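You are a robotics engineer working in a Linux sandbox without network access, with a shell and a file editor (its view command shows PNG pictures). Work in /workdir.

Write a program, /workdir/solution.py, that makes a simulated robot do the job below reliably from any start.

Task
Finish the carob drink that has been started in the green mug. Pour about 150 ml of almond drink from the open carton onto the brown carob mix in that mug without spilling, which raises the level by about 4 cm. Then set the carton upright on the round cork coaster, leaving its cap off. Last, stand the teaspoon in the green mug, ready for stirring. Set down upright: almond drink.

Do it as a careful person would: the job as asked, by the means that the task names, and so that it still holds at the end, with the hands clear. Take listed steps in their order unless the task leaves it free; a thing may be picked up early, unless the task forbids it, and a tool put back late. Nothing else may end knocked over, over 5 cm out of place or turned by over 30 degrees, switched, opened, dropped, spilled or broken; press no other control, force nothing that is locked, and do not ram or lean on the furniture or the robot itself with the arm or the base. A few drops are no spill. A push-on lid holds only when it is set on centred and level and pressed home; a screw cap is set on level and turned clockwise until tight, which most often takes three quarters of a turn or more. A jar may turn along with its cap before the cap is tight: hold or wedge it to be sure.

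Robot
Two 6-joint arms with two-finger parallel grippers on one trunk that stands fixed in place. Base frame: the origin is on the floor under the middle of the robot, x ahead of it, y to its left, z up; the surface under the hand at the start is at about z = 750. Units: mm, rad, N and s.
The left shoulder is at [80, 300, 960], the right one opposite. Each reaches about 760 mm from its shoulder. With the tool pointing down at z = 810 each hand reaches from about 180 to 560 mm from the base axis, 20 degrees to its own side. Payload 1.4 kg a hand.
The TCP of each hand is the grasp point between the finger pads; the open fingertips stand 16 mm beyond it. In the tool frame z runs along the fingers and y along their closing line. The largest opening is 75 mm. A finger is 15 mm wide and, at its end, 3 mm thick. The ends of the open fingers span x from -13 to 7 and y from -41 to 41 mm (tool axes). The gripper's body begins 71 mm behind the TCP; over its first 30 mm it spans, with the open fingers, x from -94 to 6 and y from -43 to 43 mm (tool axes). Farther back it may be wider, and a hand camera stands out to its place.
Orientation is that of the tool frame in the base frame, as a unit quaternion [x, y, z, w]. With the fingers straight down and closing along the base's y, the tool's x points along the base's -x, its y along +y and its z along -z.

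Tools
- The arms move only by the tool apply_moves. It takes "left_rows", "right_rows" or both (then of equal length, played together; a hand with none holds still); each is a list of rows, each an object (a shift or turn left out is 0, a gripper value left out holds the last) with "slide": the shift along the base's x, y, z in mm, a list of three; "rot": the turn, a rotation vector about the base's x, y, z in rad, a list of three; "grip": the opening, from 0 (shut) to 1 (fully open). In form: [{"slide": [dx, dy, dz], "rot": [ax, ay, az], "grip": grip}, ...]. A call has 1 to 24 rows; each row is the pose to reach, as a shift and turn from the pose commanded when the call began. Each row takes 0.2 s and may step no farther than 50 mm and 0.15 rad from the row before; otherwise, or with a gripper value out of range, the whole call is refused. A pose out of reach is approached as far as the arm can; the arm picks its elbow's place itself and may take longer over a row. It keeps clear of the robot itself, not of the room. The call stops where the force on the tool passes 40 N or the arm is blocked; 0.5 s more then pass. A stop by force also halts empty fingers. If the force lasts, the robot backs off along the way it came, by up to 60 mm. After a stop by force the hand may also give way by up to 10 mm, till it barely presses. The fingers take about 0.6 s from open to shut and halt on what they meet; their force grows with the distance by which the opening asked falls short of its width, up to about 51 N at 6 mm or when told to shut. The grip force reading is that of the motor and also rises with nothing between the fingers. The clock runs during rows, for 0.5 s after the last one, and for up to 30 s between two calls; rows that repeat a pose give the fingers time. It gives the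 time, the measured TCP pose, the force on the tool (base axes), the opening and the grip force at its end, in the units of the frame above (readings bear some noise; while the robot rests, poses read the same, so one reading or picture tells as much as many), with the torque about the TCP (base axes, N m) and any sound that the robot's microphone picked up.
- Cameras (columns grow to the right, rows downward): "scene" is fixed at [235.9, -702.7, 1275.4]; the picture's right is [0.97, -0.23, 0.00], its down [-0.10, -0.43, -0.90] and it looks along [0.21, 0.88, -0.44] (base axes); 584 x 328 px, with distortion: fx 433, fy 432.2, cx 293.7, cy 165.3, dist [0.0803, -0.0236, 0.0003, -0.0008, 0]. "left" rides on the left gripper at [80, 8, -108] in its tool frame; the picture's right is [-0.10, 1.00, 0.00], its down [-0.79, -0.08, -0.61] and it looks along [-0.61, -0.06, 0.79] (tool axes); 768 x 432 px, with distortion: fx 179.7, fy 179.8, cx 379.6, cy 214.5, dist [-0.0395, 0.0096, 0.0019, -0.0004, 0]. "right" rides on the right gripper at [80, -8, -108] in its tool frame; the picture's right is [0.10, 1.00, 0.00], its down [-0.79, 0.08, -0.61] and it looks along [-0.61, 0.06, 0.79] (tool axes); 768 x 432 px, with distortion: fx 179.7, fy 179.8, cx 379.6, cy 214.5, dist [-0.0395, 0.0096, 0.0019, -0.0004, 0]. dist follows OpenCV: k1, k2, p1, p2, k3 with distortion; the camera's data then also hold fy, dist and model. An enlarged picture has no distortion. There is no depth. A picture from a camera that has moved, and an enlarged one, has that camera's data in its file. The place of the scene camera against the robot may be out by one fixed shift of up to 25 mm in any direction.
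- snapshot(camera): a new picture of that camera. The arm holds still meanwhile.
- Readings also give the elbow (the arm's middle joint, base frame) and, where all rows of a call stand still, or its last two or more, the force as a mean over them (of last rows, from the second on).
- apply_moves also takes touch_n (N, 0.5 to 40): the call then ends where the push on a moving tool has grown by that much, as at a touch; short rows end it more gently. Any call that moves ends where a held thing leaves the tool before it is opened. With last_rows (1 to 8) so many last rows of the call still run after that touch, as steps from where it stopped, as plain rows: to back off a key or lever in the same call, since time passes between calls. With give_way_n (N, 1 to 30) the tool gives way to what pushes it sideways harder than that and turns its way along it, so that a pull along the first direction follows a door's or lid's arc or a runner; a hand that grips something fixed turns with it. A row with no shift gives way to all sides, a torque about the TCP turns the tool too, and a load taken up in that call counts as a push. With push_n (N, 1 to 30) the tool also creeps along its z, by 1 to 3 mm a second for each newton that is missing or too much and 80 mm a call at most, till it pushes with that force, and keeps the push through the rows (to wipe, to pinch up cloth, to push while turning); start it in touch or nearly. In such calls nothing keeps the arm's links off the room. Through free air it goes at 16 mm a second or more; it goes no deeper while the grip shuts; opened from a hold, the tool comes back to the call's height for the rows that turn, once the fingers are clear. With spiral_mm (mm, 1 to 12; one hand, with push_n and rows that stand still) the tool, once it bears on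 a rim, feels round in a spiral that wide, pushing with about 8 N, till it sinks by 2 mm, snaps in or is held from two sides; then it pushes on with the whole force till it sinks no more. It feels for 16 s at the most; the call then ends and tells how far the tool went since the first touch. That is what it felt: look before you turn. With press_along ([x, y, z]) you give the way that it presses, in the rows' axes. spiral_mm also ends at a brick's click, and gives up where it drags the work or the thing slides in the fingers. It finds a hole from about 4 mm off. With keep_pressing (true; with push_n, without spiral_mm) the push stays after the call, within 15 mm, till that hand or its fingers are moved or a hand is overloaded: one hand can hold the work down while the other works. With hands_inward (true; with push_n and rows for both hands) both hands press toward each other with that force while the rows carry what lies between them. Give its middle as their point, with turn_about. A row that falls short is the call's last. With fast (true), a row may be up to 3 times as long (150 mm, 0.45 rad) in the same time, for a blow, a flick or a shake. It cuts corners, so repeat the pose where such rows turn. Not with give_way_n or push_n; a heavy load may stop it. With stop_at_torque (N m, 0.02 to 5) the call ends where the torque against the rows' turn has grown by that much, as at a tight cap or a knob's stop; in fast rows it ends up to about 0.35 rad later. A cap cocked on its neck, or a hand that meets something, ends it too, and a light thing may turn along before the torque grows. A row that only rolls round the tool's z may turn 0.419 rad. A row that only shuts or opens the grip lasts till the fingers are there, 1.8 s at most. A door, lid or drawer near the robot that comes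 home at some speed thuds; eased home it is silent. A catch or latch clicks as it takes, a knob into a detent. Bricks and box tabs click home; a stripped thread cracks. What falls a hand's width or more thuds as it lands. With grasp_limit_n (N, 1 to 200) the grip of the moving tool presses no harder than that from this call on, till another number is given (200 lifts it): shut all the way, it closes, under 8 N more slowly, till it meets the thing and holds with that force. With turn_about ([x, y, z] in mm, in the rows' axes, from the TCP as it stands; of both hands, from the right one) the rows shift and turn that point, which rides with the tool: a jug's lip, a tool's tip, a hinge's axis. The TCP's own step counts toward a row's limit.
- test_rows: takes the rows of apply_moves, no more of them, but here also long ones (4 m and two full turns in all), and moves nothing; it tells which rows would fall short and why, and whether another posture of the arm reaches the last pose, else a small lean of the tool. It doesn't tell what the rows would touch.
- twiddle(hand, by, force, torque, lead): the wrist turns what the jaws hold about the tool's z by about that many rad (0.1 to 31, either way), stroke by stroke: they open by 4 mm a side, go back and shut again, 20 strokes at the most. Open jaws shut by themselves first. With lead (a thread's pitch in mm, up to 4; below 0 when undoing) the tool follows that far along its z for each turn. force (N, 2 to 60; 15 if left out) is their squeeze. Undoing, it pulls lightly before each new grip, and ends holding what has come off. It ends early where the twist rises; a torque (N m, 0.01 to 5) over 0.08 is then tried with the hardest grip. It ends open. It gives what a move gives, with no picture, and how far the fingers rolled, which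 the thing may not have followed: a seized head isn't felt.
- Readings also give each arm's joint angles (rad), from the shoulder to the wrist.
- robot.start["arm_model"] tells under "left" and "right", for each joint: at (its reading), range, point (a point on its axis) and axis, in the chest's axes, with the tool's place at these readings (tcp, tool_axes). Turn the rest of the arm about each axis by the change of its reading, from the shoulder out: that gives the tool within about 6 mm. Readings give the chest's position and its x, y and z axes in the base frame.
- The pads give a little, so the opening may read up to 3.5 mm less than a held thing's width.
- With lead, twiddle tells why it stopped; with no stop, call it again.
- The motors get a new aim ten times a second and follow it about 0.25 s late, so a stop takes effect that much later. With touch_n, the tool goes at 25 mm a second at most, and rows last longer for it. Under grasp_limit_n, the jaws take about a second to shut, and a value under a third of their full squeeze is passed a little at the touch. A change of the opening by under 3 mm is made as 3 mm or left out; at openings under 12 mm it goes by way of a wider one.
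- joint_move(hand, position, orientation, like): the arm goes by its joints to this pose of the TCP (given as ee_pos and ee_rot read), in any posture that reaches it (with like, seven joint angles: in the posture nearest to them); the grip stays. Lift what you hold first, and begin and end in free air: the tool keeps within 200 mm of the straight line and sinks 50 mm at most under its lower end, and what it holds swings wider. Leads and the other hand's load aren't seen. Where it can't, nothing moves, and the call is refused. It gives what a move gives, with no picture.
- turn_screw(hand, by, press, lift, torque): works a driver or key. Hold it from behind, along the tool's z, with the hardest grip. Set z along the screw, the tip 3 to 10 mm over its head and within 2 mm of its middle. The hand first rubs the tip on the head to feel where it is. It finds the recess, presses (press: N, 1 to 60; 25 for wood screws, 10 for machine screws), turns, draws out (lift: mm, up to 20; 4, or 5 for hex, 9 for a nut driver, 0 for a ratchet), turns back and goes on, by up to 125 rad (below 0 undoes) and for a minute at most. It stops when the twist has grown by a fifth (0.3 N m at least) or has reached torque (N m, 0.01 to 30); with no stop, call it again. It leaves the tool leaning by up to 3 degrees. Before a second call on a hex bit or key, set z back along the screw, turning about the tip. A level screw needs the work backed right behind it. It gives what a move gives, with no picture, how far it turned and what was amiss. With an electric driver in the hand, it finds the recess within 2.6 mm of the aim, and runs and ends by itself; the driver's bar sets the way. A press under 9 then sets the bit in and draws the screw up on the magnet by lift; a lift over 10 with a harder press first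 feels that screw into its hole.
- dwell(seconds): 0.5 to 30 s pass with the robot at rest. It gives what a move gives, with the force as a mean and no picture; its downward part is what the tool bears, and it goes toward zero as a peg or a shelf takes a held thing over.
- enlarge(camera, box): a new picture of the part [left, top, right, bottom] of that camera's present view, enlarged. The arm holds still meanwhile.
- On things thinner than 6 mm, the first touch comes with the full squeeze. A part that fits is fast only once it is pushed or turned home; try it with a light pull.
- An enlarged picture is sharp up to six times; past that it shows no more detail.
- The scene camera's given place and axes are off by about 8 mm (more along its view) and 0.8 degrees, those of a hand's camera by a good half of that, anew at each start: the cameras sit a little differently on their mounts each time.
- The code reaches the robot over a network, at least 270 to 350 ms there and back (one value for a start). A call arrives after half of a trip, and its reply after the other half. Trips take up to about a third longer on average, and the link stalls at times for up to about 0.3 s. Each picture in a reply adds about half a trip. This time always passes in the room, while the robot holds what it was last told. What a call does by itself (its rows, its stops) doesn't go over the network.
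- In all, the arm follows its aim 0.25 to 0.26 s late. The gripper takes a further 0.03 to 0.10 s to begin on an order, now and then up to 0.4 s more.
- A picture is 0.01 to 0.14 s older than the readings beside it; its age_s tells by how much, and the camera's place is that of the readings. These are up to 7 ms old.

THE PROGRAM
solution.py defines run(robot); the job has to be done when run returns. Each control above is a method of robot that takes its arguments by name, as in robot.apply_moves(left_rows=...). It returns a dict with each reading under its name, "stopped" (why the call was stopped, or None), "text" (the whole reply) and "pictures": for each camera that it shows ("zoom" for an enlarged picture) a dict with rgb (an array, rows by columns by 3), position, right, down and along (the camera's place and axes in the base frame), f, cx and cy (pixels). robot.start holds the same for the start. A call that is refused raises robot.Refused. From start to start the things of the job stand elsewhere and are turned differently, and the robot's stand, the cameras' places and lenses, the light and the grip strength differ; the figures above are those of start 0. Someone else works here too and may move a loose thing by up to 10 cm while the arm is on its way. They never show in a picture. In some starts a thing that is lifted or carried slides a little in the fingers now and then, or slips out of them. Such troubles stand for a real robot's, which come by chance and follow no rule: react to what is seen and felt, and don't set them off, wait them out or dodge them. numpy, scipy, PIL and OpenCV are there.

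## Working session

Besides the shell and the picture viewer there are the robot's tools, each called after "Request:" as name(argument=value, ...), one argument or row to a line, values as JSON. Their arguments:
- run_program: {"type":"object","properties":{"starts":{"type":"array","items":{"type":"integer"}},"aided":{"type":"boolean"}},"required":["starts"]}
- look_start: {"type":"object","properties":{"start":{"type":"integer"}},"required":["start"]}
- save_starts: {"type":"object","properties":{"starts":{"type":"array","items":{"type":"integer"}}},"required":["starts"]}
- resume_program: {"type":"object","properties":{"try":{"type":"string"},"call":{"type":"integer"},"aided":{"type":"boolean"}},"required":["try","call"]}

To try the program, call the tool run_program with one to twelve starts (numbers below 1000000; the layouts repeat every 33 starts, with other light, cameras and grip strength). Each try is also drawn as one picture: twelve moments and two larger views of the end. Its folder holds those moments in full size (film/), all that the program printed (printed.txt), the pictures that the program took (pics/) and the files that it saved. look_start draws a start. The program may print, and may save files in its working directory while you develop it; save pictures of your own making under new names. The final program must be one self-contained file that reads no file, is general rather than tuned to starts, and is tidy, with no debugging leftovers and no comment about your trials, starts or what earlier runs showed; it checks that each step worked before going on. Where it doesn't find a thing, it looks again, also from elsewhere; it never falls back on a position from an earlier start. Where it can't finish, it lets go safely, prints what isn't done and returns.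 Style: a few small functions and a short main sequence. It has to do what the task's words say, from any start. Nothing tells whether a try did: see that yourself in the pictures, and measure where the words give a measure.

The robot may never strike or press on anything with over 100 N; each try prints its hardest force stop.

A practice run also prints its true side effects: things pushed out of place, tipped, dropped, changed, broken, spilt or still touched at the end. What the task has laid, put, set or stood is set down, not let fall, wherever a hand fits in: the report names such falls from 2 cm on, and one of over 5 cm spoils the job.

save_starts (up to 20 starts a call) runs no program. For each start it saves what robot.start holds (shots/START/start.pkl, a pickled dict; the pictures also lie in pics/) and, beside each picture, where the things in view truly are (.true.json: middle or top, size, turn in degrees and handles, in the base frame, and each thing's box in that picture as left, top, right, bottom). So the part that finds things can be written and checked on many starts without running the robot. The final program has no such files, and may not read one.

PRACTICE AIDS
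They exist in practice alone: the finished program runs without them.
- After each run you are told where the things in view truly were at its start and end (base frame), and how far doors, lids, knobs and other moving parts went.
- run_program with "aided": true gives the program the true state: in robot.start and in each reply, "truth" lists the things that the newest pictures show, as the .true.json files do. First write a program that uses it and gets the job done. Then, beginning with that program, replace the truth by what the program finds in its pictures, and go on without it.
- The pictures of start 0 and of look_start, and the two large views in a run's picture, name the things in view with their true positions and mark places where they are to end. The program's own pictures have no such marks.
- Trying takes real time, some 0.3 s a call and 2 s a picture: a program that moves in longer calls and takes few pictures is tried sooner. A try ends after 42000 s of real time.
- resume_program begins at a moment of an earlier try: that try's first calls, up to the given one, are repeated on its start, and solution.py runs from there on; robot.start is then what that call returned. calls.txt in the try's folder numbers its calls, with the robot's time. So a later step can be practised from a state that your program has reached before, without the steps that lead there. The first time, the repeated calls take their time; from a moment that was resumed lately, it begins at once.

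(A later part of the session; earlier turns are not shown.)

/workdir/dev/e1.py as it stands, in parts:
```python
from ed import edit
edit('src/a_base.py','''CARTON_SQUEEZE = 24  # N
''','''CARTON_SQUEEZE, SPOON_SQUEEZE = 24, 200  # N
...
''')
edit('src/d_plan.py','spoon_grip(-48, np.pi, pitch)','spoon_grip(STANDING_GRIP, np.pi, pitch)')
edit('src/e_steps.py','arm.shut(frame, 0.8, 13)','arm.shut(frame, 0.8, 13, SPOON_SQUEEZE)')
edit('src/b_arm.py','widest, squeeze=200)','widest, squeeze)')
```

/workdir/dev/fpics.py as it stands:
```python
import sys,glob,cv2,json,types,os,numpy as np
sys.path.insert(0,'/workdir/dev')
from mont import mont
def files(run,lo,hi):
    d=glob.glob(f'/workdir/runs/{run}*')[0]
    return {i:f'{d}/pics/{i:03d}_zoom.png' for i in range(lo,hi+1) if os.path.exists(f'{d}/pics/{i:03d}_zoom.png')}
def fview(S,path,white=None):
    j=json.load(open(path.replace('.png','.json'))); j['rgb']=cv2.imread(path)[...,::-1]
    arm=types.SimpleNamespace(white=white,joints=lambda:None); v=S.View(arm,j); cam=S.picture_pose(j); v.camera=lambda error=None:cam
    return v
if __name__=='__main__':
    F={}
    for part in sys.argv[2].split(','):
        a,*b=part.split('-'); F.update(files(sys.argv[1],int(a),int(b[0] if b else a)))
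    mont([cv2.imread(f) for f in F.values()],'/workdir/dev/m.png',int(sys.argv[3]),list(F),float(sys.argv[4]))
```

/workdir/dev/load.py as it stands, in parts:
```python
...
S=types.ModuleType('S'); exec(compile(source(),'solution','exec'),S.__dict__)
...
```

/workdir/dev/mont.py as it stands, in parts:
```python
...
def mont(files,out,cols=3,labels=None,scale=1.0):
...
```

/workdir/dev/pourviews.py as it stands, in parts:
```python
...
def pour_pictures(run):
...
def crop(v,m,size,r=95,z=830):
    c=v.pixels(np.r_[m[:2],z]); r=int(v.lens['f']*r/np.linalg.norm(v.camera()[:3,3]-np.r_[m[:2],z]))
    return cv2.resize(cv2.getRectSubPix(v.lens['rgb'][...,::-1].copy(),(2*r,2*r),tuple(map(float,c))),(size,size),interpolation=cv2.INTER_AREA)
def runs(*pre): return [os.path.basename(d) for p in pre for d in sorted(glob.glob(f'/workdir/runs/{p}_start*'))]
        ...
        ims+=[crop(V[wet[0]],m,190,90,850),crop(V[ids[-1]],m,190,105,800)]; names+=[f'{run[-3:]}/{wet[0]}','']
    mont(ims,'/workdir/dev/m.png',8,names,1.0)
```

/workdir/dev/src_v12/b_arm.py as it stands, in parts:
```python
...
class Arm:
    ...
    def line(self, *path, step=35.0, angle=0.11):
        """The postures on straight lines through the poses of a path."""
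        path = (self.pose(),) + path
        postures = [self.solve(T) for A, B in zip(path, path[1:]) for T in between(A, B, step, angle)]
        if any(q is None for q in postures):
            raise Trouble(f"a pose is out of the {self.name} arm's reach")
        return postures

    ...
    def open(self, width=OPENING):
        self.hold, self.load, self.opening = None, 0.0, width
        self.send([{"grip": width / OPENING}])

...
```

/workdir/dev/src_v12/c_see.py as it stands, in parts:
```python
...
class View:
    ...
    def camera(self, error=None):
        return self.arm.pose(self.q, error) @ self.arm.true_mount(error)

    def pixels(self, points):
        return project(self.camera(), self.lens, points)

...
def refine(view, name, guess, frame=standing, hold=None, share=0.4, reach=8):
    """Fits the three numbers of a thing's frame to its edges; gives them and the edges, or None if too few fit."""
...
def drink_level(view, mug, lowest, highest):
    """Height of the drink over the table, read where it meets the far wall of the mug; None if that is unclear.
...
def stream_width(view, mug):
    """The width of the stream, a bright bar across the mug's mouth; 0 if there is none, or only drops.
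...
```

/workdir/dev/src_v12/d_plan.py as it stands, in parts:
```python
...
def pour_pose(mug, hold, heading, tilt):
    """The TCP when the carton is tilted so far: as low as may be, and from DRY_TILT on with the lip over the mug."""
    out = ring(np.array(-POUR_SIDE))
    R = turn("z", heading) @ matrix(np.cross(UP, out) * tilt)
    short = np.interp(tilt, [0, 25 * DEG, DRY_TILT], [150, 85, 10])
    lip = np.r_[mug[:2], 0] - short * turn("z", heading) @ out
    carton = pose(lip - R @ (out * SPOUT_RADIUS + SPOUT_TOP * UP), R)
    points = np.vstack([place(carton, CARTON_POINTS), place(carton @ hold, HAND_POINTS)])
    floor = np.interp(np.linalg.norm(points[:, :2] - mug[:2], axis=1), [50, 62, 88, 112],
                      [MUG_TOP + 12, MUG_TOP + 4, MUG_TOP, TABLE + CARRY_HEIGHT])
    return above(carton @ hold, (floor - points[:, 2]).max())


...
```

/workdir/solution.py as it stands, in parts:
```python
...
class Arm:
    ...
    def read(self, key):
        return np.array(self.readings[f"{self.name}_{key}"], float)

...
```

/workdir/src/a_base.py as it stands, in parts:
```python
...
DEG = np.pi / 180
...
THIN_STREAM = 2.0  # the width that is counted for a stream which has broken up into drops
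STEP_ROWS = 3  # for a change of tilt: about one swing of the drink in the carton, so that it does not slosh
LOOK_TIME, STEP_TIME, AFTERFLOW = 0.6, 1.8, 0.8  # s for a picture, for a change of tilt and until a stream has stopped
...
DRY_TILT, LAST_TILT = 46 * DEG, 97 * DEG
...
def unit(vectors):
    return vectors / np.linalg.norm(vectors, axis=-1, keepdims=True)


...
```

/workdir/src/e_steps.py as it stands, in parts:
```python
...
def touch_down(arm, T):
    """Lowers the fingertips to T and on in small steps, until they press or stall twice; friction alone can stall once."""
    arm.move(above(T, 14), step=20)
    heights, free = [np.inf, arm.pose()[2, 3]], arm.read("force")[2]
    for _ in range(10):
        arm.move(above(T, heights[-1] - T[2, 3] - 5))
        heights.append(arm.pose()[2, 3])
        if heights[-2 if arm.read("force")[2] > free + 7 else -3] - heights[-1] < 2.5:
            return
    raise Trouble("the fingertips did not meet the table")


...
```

```bash
cd /workdir/dev; cat > t12.py <<'E'
from pourviews import *
import gc
ims=[];names=[]
for run in sys.argv[1:]:
    V,m=pour_pictures(run); ids=list(V); W={i:round(float(S.stream_width(V[i],m)),1) for i in ids}
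    k=ids.index([i for i in ids if W[i]>2.2][0]); print(run,k,[W[i] for i in ids[k-2:]])
    sel=(ids[k-1:k+4]+ids[-1:]*5)[:5]+ids[-1:]
    ims+=[crop(V[i],m,250,105,825) for i in sel]; names+=[f'{run[:3]} {run[-3:]} {i} w{W[i]}' for i in sel]
    del V; gc.collect()
mont(ims,'/workdir/dev/m.png',6,names,1.0)
E
python3 t12.py 069_start435 069_start433 069_start446 068_start446
```

```text
069_start435 10 [0.0, 0.0, 4.8, 4.2, 4.5, 4.0, 3.8, 3.8, 3.8, 3.2, 2.5, 3.2, 2.8, 3.2, 0.0]
069_start433 10 [0.0, 0.0, 4.5, 4.2, 4.5, 4.0, 3.8, 3.5, 3.4, 3.5, 0.0]
069_start446 10 [0.0, 0.0, 4.1, 4.0, 4.0, 3.8, 3.8, 3.0, 3.0, 2.8, 2.8, 3.5, 3.0, 0.0, 0.0]
068_start446 9 [0.0, 0.0, 3.0, 0.0, 3.5, 3.2, 3.5, 4.0, 3.5, 2.5, 3.5, 3.4, 0.0, 3.2, 0.0]
```

View /workdir/dev/m.png

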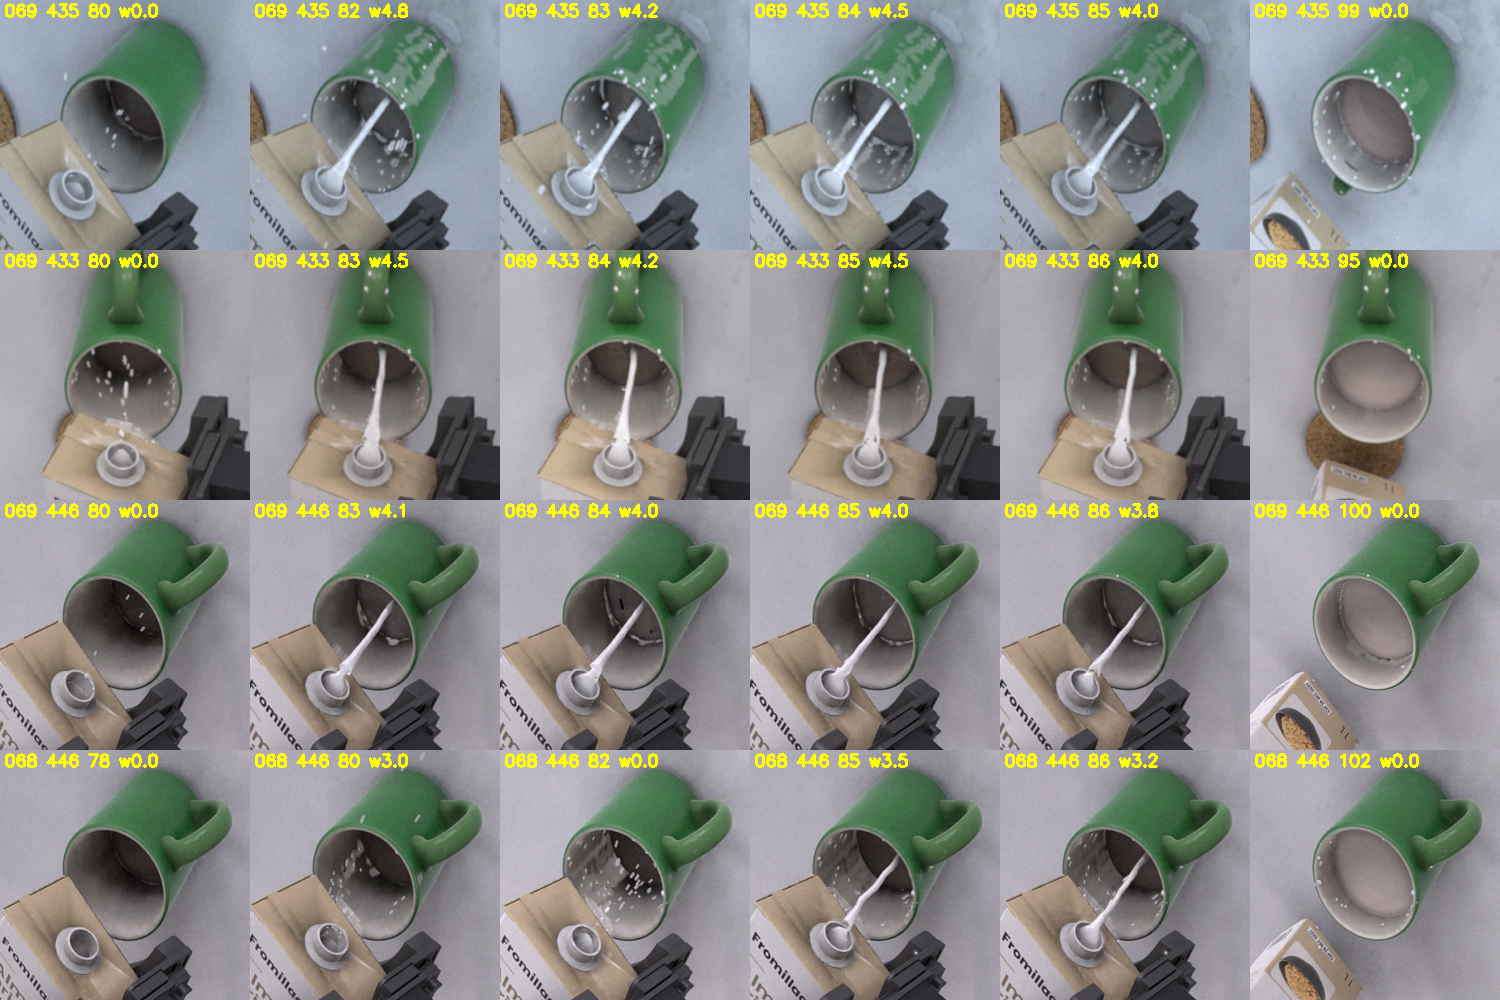

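```bash
cd /workdir; python3 - runs/069_start446 runs/068_start446 <<'E'
import sys
for r in sys.argv[1:]:
    L=[l.split() for l in open(r+'/calls.txt') if l[0].isdigit()]
    t=[float(l[1]) for l in L]; s=''.join('E' if l[3]=='enlarge' else 'd' if l[3]=='dwell' else ('.' if t[i]-t[i-1]<1.33 else 'm') for i,l in enumerate(L))
    print(r[5:],s)
E
```

```text
069_start446 .mmmEEmEm.EmEEmmEEmEmEm.EEmmmEm.Emm.mEmmmEEmEEmEmEmEmEmEmEmEmEmEmEEEEEEmEEmEEEEmEmEEmEEmEmEmEmEmEEmmmEmmEmmEmmEmEmEmm...m..mmmmEmEmEm..........mmm.....m.mmEmEmEm......mmm.m...mmEmEmEm......mmmmEmmEmEm.mmmEm
068_start446 .mmmEEmEm.EmEEmmEEmEmEm.EEmmmEm.Emm.mEmmmEEmEEmEmEmEmEmEmEmEmEmEmEmEEmEmEEEmEEEmEmEmEmEEm.mEmmEmmEmmEmEmEm.m....mmmm..m.....mmmEmEmEm...mm.mmmmEmmEmEm..mmEm
```

```bash
cd /workdir/dev; cat > t13.py <<'E'
from pourviews import *
import gc
ims=[];names=[]
for run in runs(*sys.argv[1:]):
    if run.endswith('421'): continue
    V,m=pour_pictures(run); ids=list(V); W={i:round(float(S.stream_width(V[i],m)),1) for i in ids}
    wet=[i for i in ids if W[i]>2.9]; i=wet[-1]; v=V[i]
    r=S.refine(v,'mug',m); m=r[0] if r else m
    lev=S.drink_level(v,m,35,80) or 55
    eye=v.camera()[:3,3]; d=S.unit((eye-np.r_[m[:2],0])*[1,1,0])
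    im=v.lens['rgb'].copy(); side=np.cross(S.UP,d)
    for f,c in ((-20,(0,0,255)),(-10,(0,160,255)),(0,(255,0,0)),(10,(255,160,0))):
        for a,b in ((-22,-10),(10,22)):
            p=v.pixels(np.r_[m[:2],750+lev]+f*d+np.outer([a,b],side)); cv2.line(im,tuple(np.int32(p[0]*16)),tuple(np.int32(p[1]*16)),c,1,cv2.LINE_AA,4)
    v.lens['rgb']=im
    ims.append(crop(v,m,220,52,840)); names.append(f'{run[1:3]} {run[-3:]} w{W[i]} l{lev:.0f}')
    del V,v; gc.collect()
mont(ims,'/workdir/dev/m.png',7,names,1.0)
E
python3 t13.py 065 068 069
```

```text
(no output)
```

View /workdir/dev/m.png

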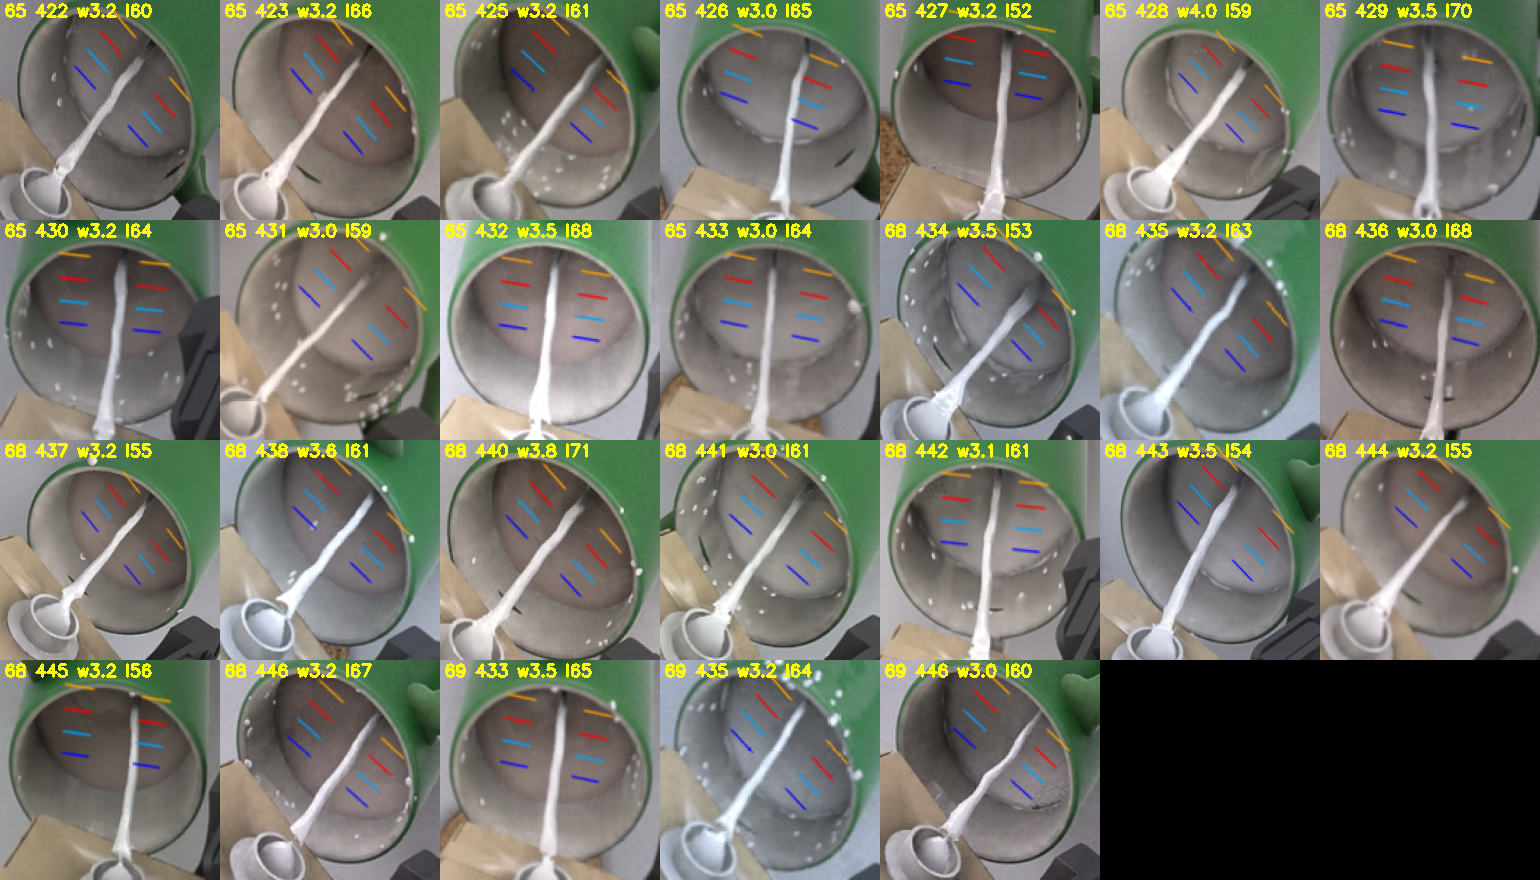

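```bash
cd /workdir; python3 - <<'E'
p='src/d_plan.py'; s=open(p).read()
old='''    short = np.interp(tilt, [0, 25 * DEG, DRY_TILT], [150, 85, 10])
'''
new='''    short = np.interp(tilt, [0, 25 * DEG, DRY_TILT], [150, 85, 16])  # of the mug's axis, as the stream arcs forward
'''
assert old in s; s=s.replace(old,new); open(p,'w').write(s)
p='src/a_base.py'; s=open(p).read()
old='STEP_ROWS = 3  # for a change of tilt: about one swing of the drink in the carton, so that it does not slosh'
assert old in s
s=s.replace(old,'STEP_ROWS = 3  # over which a change of tilt is spread, for a steady stream')
open(p,'w').write(s)
E
cat src/[a-y]_*.py > solution.py; python3 dev/lint.py solution.py | grep -v "unused local"; python3 -c "import solution"; diff <(cat dev/src_v12/[a-y]_*.py) solution.py; mkdir -p dev/src_v13; cp src/*.py dev/src_v13
```

```text
lines 1688 prints 7 open( 1
37c37,38
< LOOK_TIME, STEP_TIME, AFTERFLOW = 0.6, 1.4, 0.8  # s for a picture, for a change of tilt and until a stream has stopped
---
> STEP_ROWS = 3  # over which a change of tilt is spread, for a steady stream
> LOOK_TIME, STEP_TIME, AFTERFLOW = 0.6, 1.8, 0.8  # s for a picture, for a change of tilt and until a stream has stopped
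1002c1003
<     short = np.interp(tilt, [0, 25 * DEG, DRY_TILT], [150, 85, 10])
---
>     short = np.interp(tilt, [0, 25 * DEG, DRY_TILT], [150, 85, 16])  # of the mug's axis, as the stream arcs forward
1380c1381
<             arm.move(T)
---
>             arm.play(np.linspace(arm.joints(), arm.line(T)[-1], STEP_ROWS + 1)[1:])
```

Request:
run_program(
  starts=[435,431],
)

```text
start 435: the program ran to its end; ended at 305 s after 174 calls; force stops 1, the hardest at 40 N; side effects: none; picture: runs/070_start435/film.png
truly, at the start (base frame, mm): almond drink carton middle [448.0, 259.0, 851.0], turned -5.0 degrees; mug middle [457.0, 94.0, 797.0], turned 93.0 degrees; coaster middle [590.0, 229.0, 753.0], turned -94.0 degrees; teaspoon middle [349.0, -109.0, 757.0], turned 53.0 degrees; lid middle [350.0, 420.0, 755.0], turned -90.0 degrees; kitchen scale tare button middle [472.0, 541.0, 769.0], slid to -0.0 (shut 0.0, open 2.0); small dish middle [635.0, -276.0, 763.0], turned -90.0 degrees; napkin middle [561.0, -476.0, 752.0], its own corners [[489.0, -391.0, 751.0], [486.0, -403.0, 752.0], [494.0, -400.0, 753.0], [496.0, -399.0, 755.0]], 27% lying open; kitchen scale middle [555.0, 600.0, 759.0], turned -87.0 degrees; lid middle [635.0, 344.0, 849.0], turned -75.0 degrees; carob jar middle [635.0, 344.0, 801.0], turned -75.0 degrees
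truly, at the end (base frame, mm): almond drink carton middle [589.0, 224.0, 857.0], turned -7.0 degrees; mug middle [457.0, 94.0, 797.0], turned 93.0 degrees; coaster middle [590.0, 229.0, 753.0], turned -94.0 degrees; teaspoon middle [464.0, 96.0, 820.0], turned -140.0 degrees; lid middle [350.0, 420.0, 755.0], turned -90.0 degrees; kitchen scale tare button middle [472.0, 541.0, 769.0], slid to -0.0 (shut 0.0, open 2.0); lid middle [635.0, 344.0, 849.0], turned -75.0 degrees
truly, parts that move: kitchen scale tare button slides from 0 (shut) to 2 (open) mm: -0 at the start, -0 to -0 on the way, -0 at the end; syrup bottle flip lid turns from 0 (shut) to 150 (open) degrees: -0 at the start, -0 to -0 on the way, -0 at the end
stand_spoon: the right arm was stopped: stopped in row 1 (right hand): the force on the tool passed its limit at 40 N (the readings are from after the stop); the commanded pose is now the measured one
Done: the level has risen by 39 mm, the carton is on the coaster and the spoon stands in the mug.

start 431: the program ran to its end; ended at 265 s after 149 calls; force stops 0; side effects: none; picture: runs/070_start431/film.png
truly, at the start (base frame, mm): almond drink carton middle [446.0, 139.0, 851.0], turned 154.0 degrees; mug middle [581.0, 20.0, 797.0], turned 152.0 degrees; coaster middle [605.0, 177.0, 753.0], turned 8.0 degrees; teaspoon middle [327.0, -186.0, 757.0], turned 31.0 degrees; lid middle [400.0, 320.0, 755.0], turned -90.0 degrees; kitchen scale tare button middle [522.0, 441.0, 769.0], slid to -0.0 (shut 0.0, open 2.0); lid middle [685.0, 309.0, 849.0], turned -75.0 degrees; carob jar middle [685.0, 309.0, 801.0], turned -75.0 degrees; small dish middle [685.0, -311.0, 763.0], turned -90.0 degrees; kitchen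 scale middle [605.0, 500.0, 759.0], turned -87.0 degrees; napkin middle [611.0, -576.0, 752.0], its own corners [[539.0, -491.0, 751.0], [536.0, -503.0, 752.0], [544.0, -500.0, 753.0], [546.0, -499.0, 755.0]], 27% lying open; small dish middle [725.0, 73.0, 763.0], turned -90.0 degrees
truly, at the end (base frame, mm): almond drink carton middle [603.0, 173.0, 857.0], turned 168.0 degrees; mug middle [581.0, 20.0, 797.0], turned 152.0 degrees; coaster middle [605.0, 177.0, 753.0], turned 8.0 degrees; teaspoon middle [612.0, 27.0, 821.0], turned -153.0 degrees; lid middle [400.0, 320.0, 755.0], turned -90.0 degrees; kitchen scale tare button middle [522.0, 441.0, 769.0], slid to -0.0 (shut 0.0, open 2.0)
truly, parts that move: kitchen scale tare button slides from 0 (shut) to 2 (open) mm: -0 at the start, -0 to -0 on the way, -0 at the end; syrup bottle flip lid turns from 0 (shut) to 150 (open) degrees: -0 at the start, -0 to -0 on the way, -0 at the end
Done: the level has risen by 40 mm, the carton is on the coaster and the spoon stands in the mug.
```

```bash
cd /workdir/dev; python3 t12.py 070_start435 070_start431 065_start431; cd ..; python3 - runs/070_start435 runs/069_start435 <<'E'
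import sys
for r in sys.argv[1:]:
    L=[l.split() for l in open(r+'/calls.txt') if l[0].isdigit()]
    t=[float(l[1]) for l in L]; s=''.join('E' if l[3]=='enlarge' else 'd' if l[3]=='dwell' else ('.' if t[i]-t[i-1]<1.33 else 'm') for i,l in enumerate(L))
    print(r[5:],s[95:])
E
```

```text
070_start435 10 [0.0, 0.0, 3.8, 3.8, 4.2, 3.0, 3.8, 4.0, 3.8, 3.5, 3.5, 3.2, 2.5, 0.0]
070_start431 10 [0.0, 0.0, 4.2, 4.0, 3.5, 3.2, 0.0, 3.0, 3.2, 3.0, 0.0]
065_start431 9 [0.0, 0.0, 3.8, 4.0, 3.8, 3.1, 3.2, 2.8, 3.0, 3.1, 3.0, 0.0]
070_start435 mmEmEmEm.........mm.mE.mEmEmEm......mmmm.......mmEmEmEm......mmmmEmmmEmEm..mmEm
069_start435 mEmEmEEm.mEmmEmmEmEmEmmEmEmEm......mmmm.......mmmEmEm.Em......mmmmEmmmEmEm..mmEm
```

View /workdir/dev/m.png

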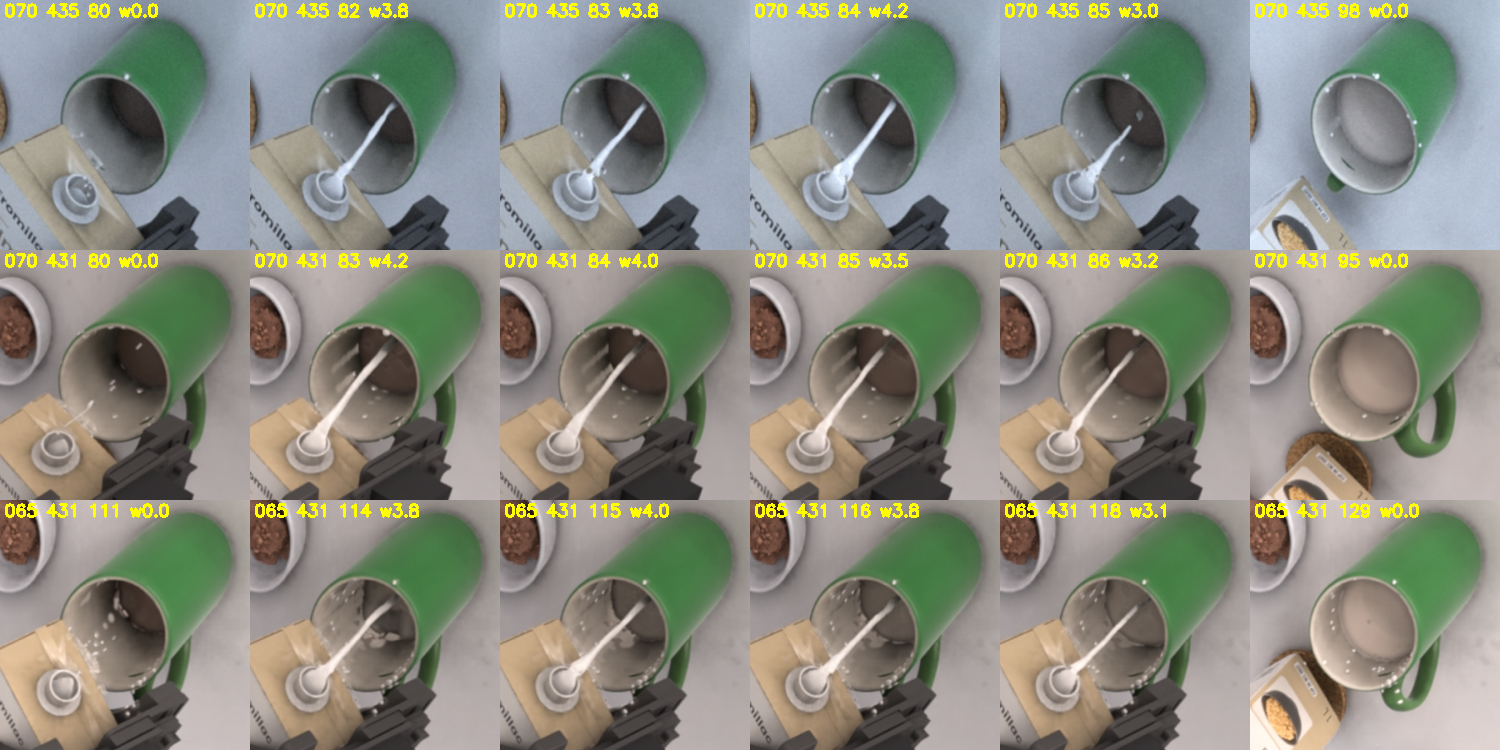

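```bash
cd /workdir/dev; cat > t14.py <<'E'
import pickle,glob,numpy as np,gc
n=0
for f in sorted(glob.glob('/workdir/runs/*/log.pkl'))[::-1]:
    log=pickle.load(open(f,'rb')); seq=[]
    for name,kw,r in log:
        rows=kw.get('right_rows') if name=='apply_moves' else None
        if rows and 'slide' in rows[0] and r['right_ee_pos'][2]<800 and len(rows)<=3 and rows[-1]['slide'][2]<0: seq.append((r['right_ee_pos'][2],r['right_force'][2]))
        else:
            if len(seq)>=4:
                s=np.array(seq); print(f.split('/')[3],'dz',(-np.diff(s[:,0])).round(1),'dF',(s[1:,1]-s[0,1]).round(),'F0',round(s[0,1])); n+=1
            seq=[]
    del log; gc.collect()
    if n>30: break
E
timeout 200 python3 t14.py; sed -n 99,116p ../runs/070_start435/calls.txt | tr '\n' ';'
```

```text
067_start425 dz [4.  6.4 4.2 2.2 0.2] dF [ 0. -1. -0.  2.  2.] F0 2
067_start425 dz [ 2.7  5.8  5.6  6.5 -0.1  0.2] dF [2. 1. 0. 1. 2. 3.] F0 0
067_start425 dz [1.6 4.7 6.1 0.3 0.1] dF [-0. -0. -1.  2.  2.] F0 2
067_start425 dz [4.1 7.  5.3 3.5 1.7 0.5] dF [ 0.  0. -2. -2.  1.  2.] F0 2
067_start425 dz [3.9 9.2 3.8 0.2 0.2] dF [-1. -1. -2.  1.  2.] F0 3
067_start425 dz [4.3 4.7 3.7 3.1 3.5 0.5 0.1] dF [ 0. -0. -1.  2.  1.  4.  5.] F0 1
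067_start425 dz [3.1 6.2 4.3 1.6 0.4] dF [1. 1. 2. 3. 5.] F0 0
043_start129 dz [3.4 4.  4.6 0.3] dF [0. 1. 3. 6.] F0 1
043_start129 dz [5.2 4.1 5.6 3.6 0.4] dF [-0.  1.  0.  1.  5.] F0 1
043_start129 dz [5.7 5.4 3.7 0.3] dF [-0. -1.  2.  4.] F0 2
013_start4 dz [4.9 5.6 2.2] dF [-1. -1. -3.] F0 3
013_start4 dz [5.3 4.8 3.8 0.4] dF [2. 2. 3. 5.] F0 0
013_start4 dz [5.5 4.3 5.8 0.5] dF [ 0. -0. -0.  3.] F0 2
99 176.8 s apply_moves;100 177.1 s enlarge;101 180.8 s apply_moves;102 181.1 s enlarge;103 183.7 s apply_moves;104 184.9 s apply_moves;105 186.2 s apply_moves;106 187.4 s apply_moves;107 188.6 s apply_moves;108 189.9 s apply_moves;109 191.1 s apply_moves;110 192.4 s apply_moves;111 193.6 s apply_moves;112 194.9 s apply_moves;113 196.9 s apply_moves;114 200.3 s apply_moves;115 201.6 s apply_moves;116 205.6 s apply_moves;
```

```bash
cd /workdir; python3 - <<'E'
p='src/e_steps.py'; s=open(p).read()
old='''        if heights[-2 if arm.read("force")[2] > free + 7 else -3] - heights[-1] < 2.5:
'''
new='''        push = arm.read("force")[2] - free
        if push > 15 or heights[-2 if push > 7 else -3] - heights[-1] < 2.5:
'''
assert old in s; s=s.replace(old,new); open(p,'w').write(s)
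E
cat src/[a-y]_*.py > solution.py; python3 dev/lint.py solution.py | grep -v "unused local"; awk 'length>125' solution.py; python3 -c "import solution"; mkdir -p dev/src_v14; cp src/*.py dev/src_v14
```

```text
lines 1689 prints 7 open( 1
```

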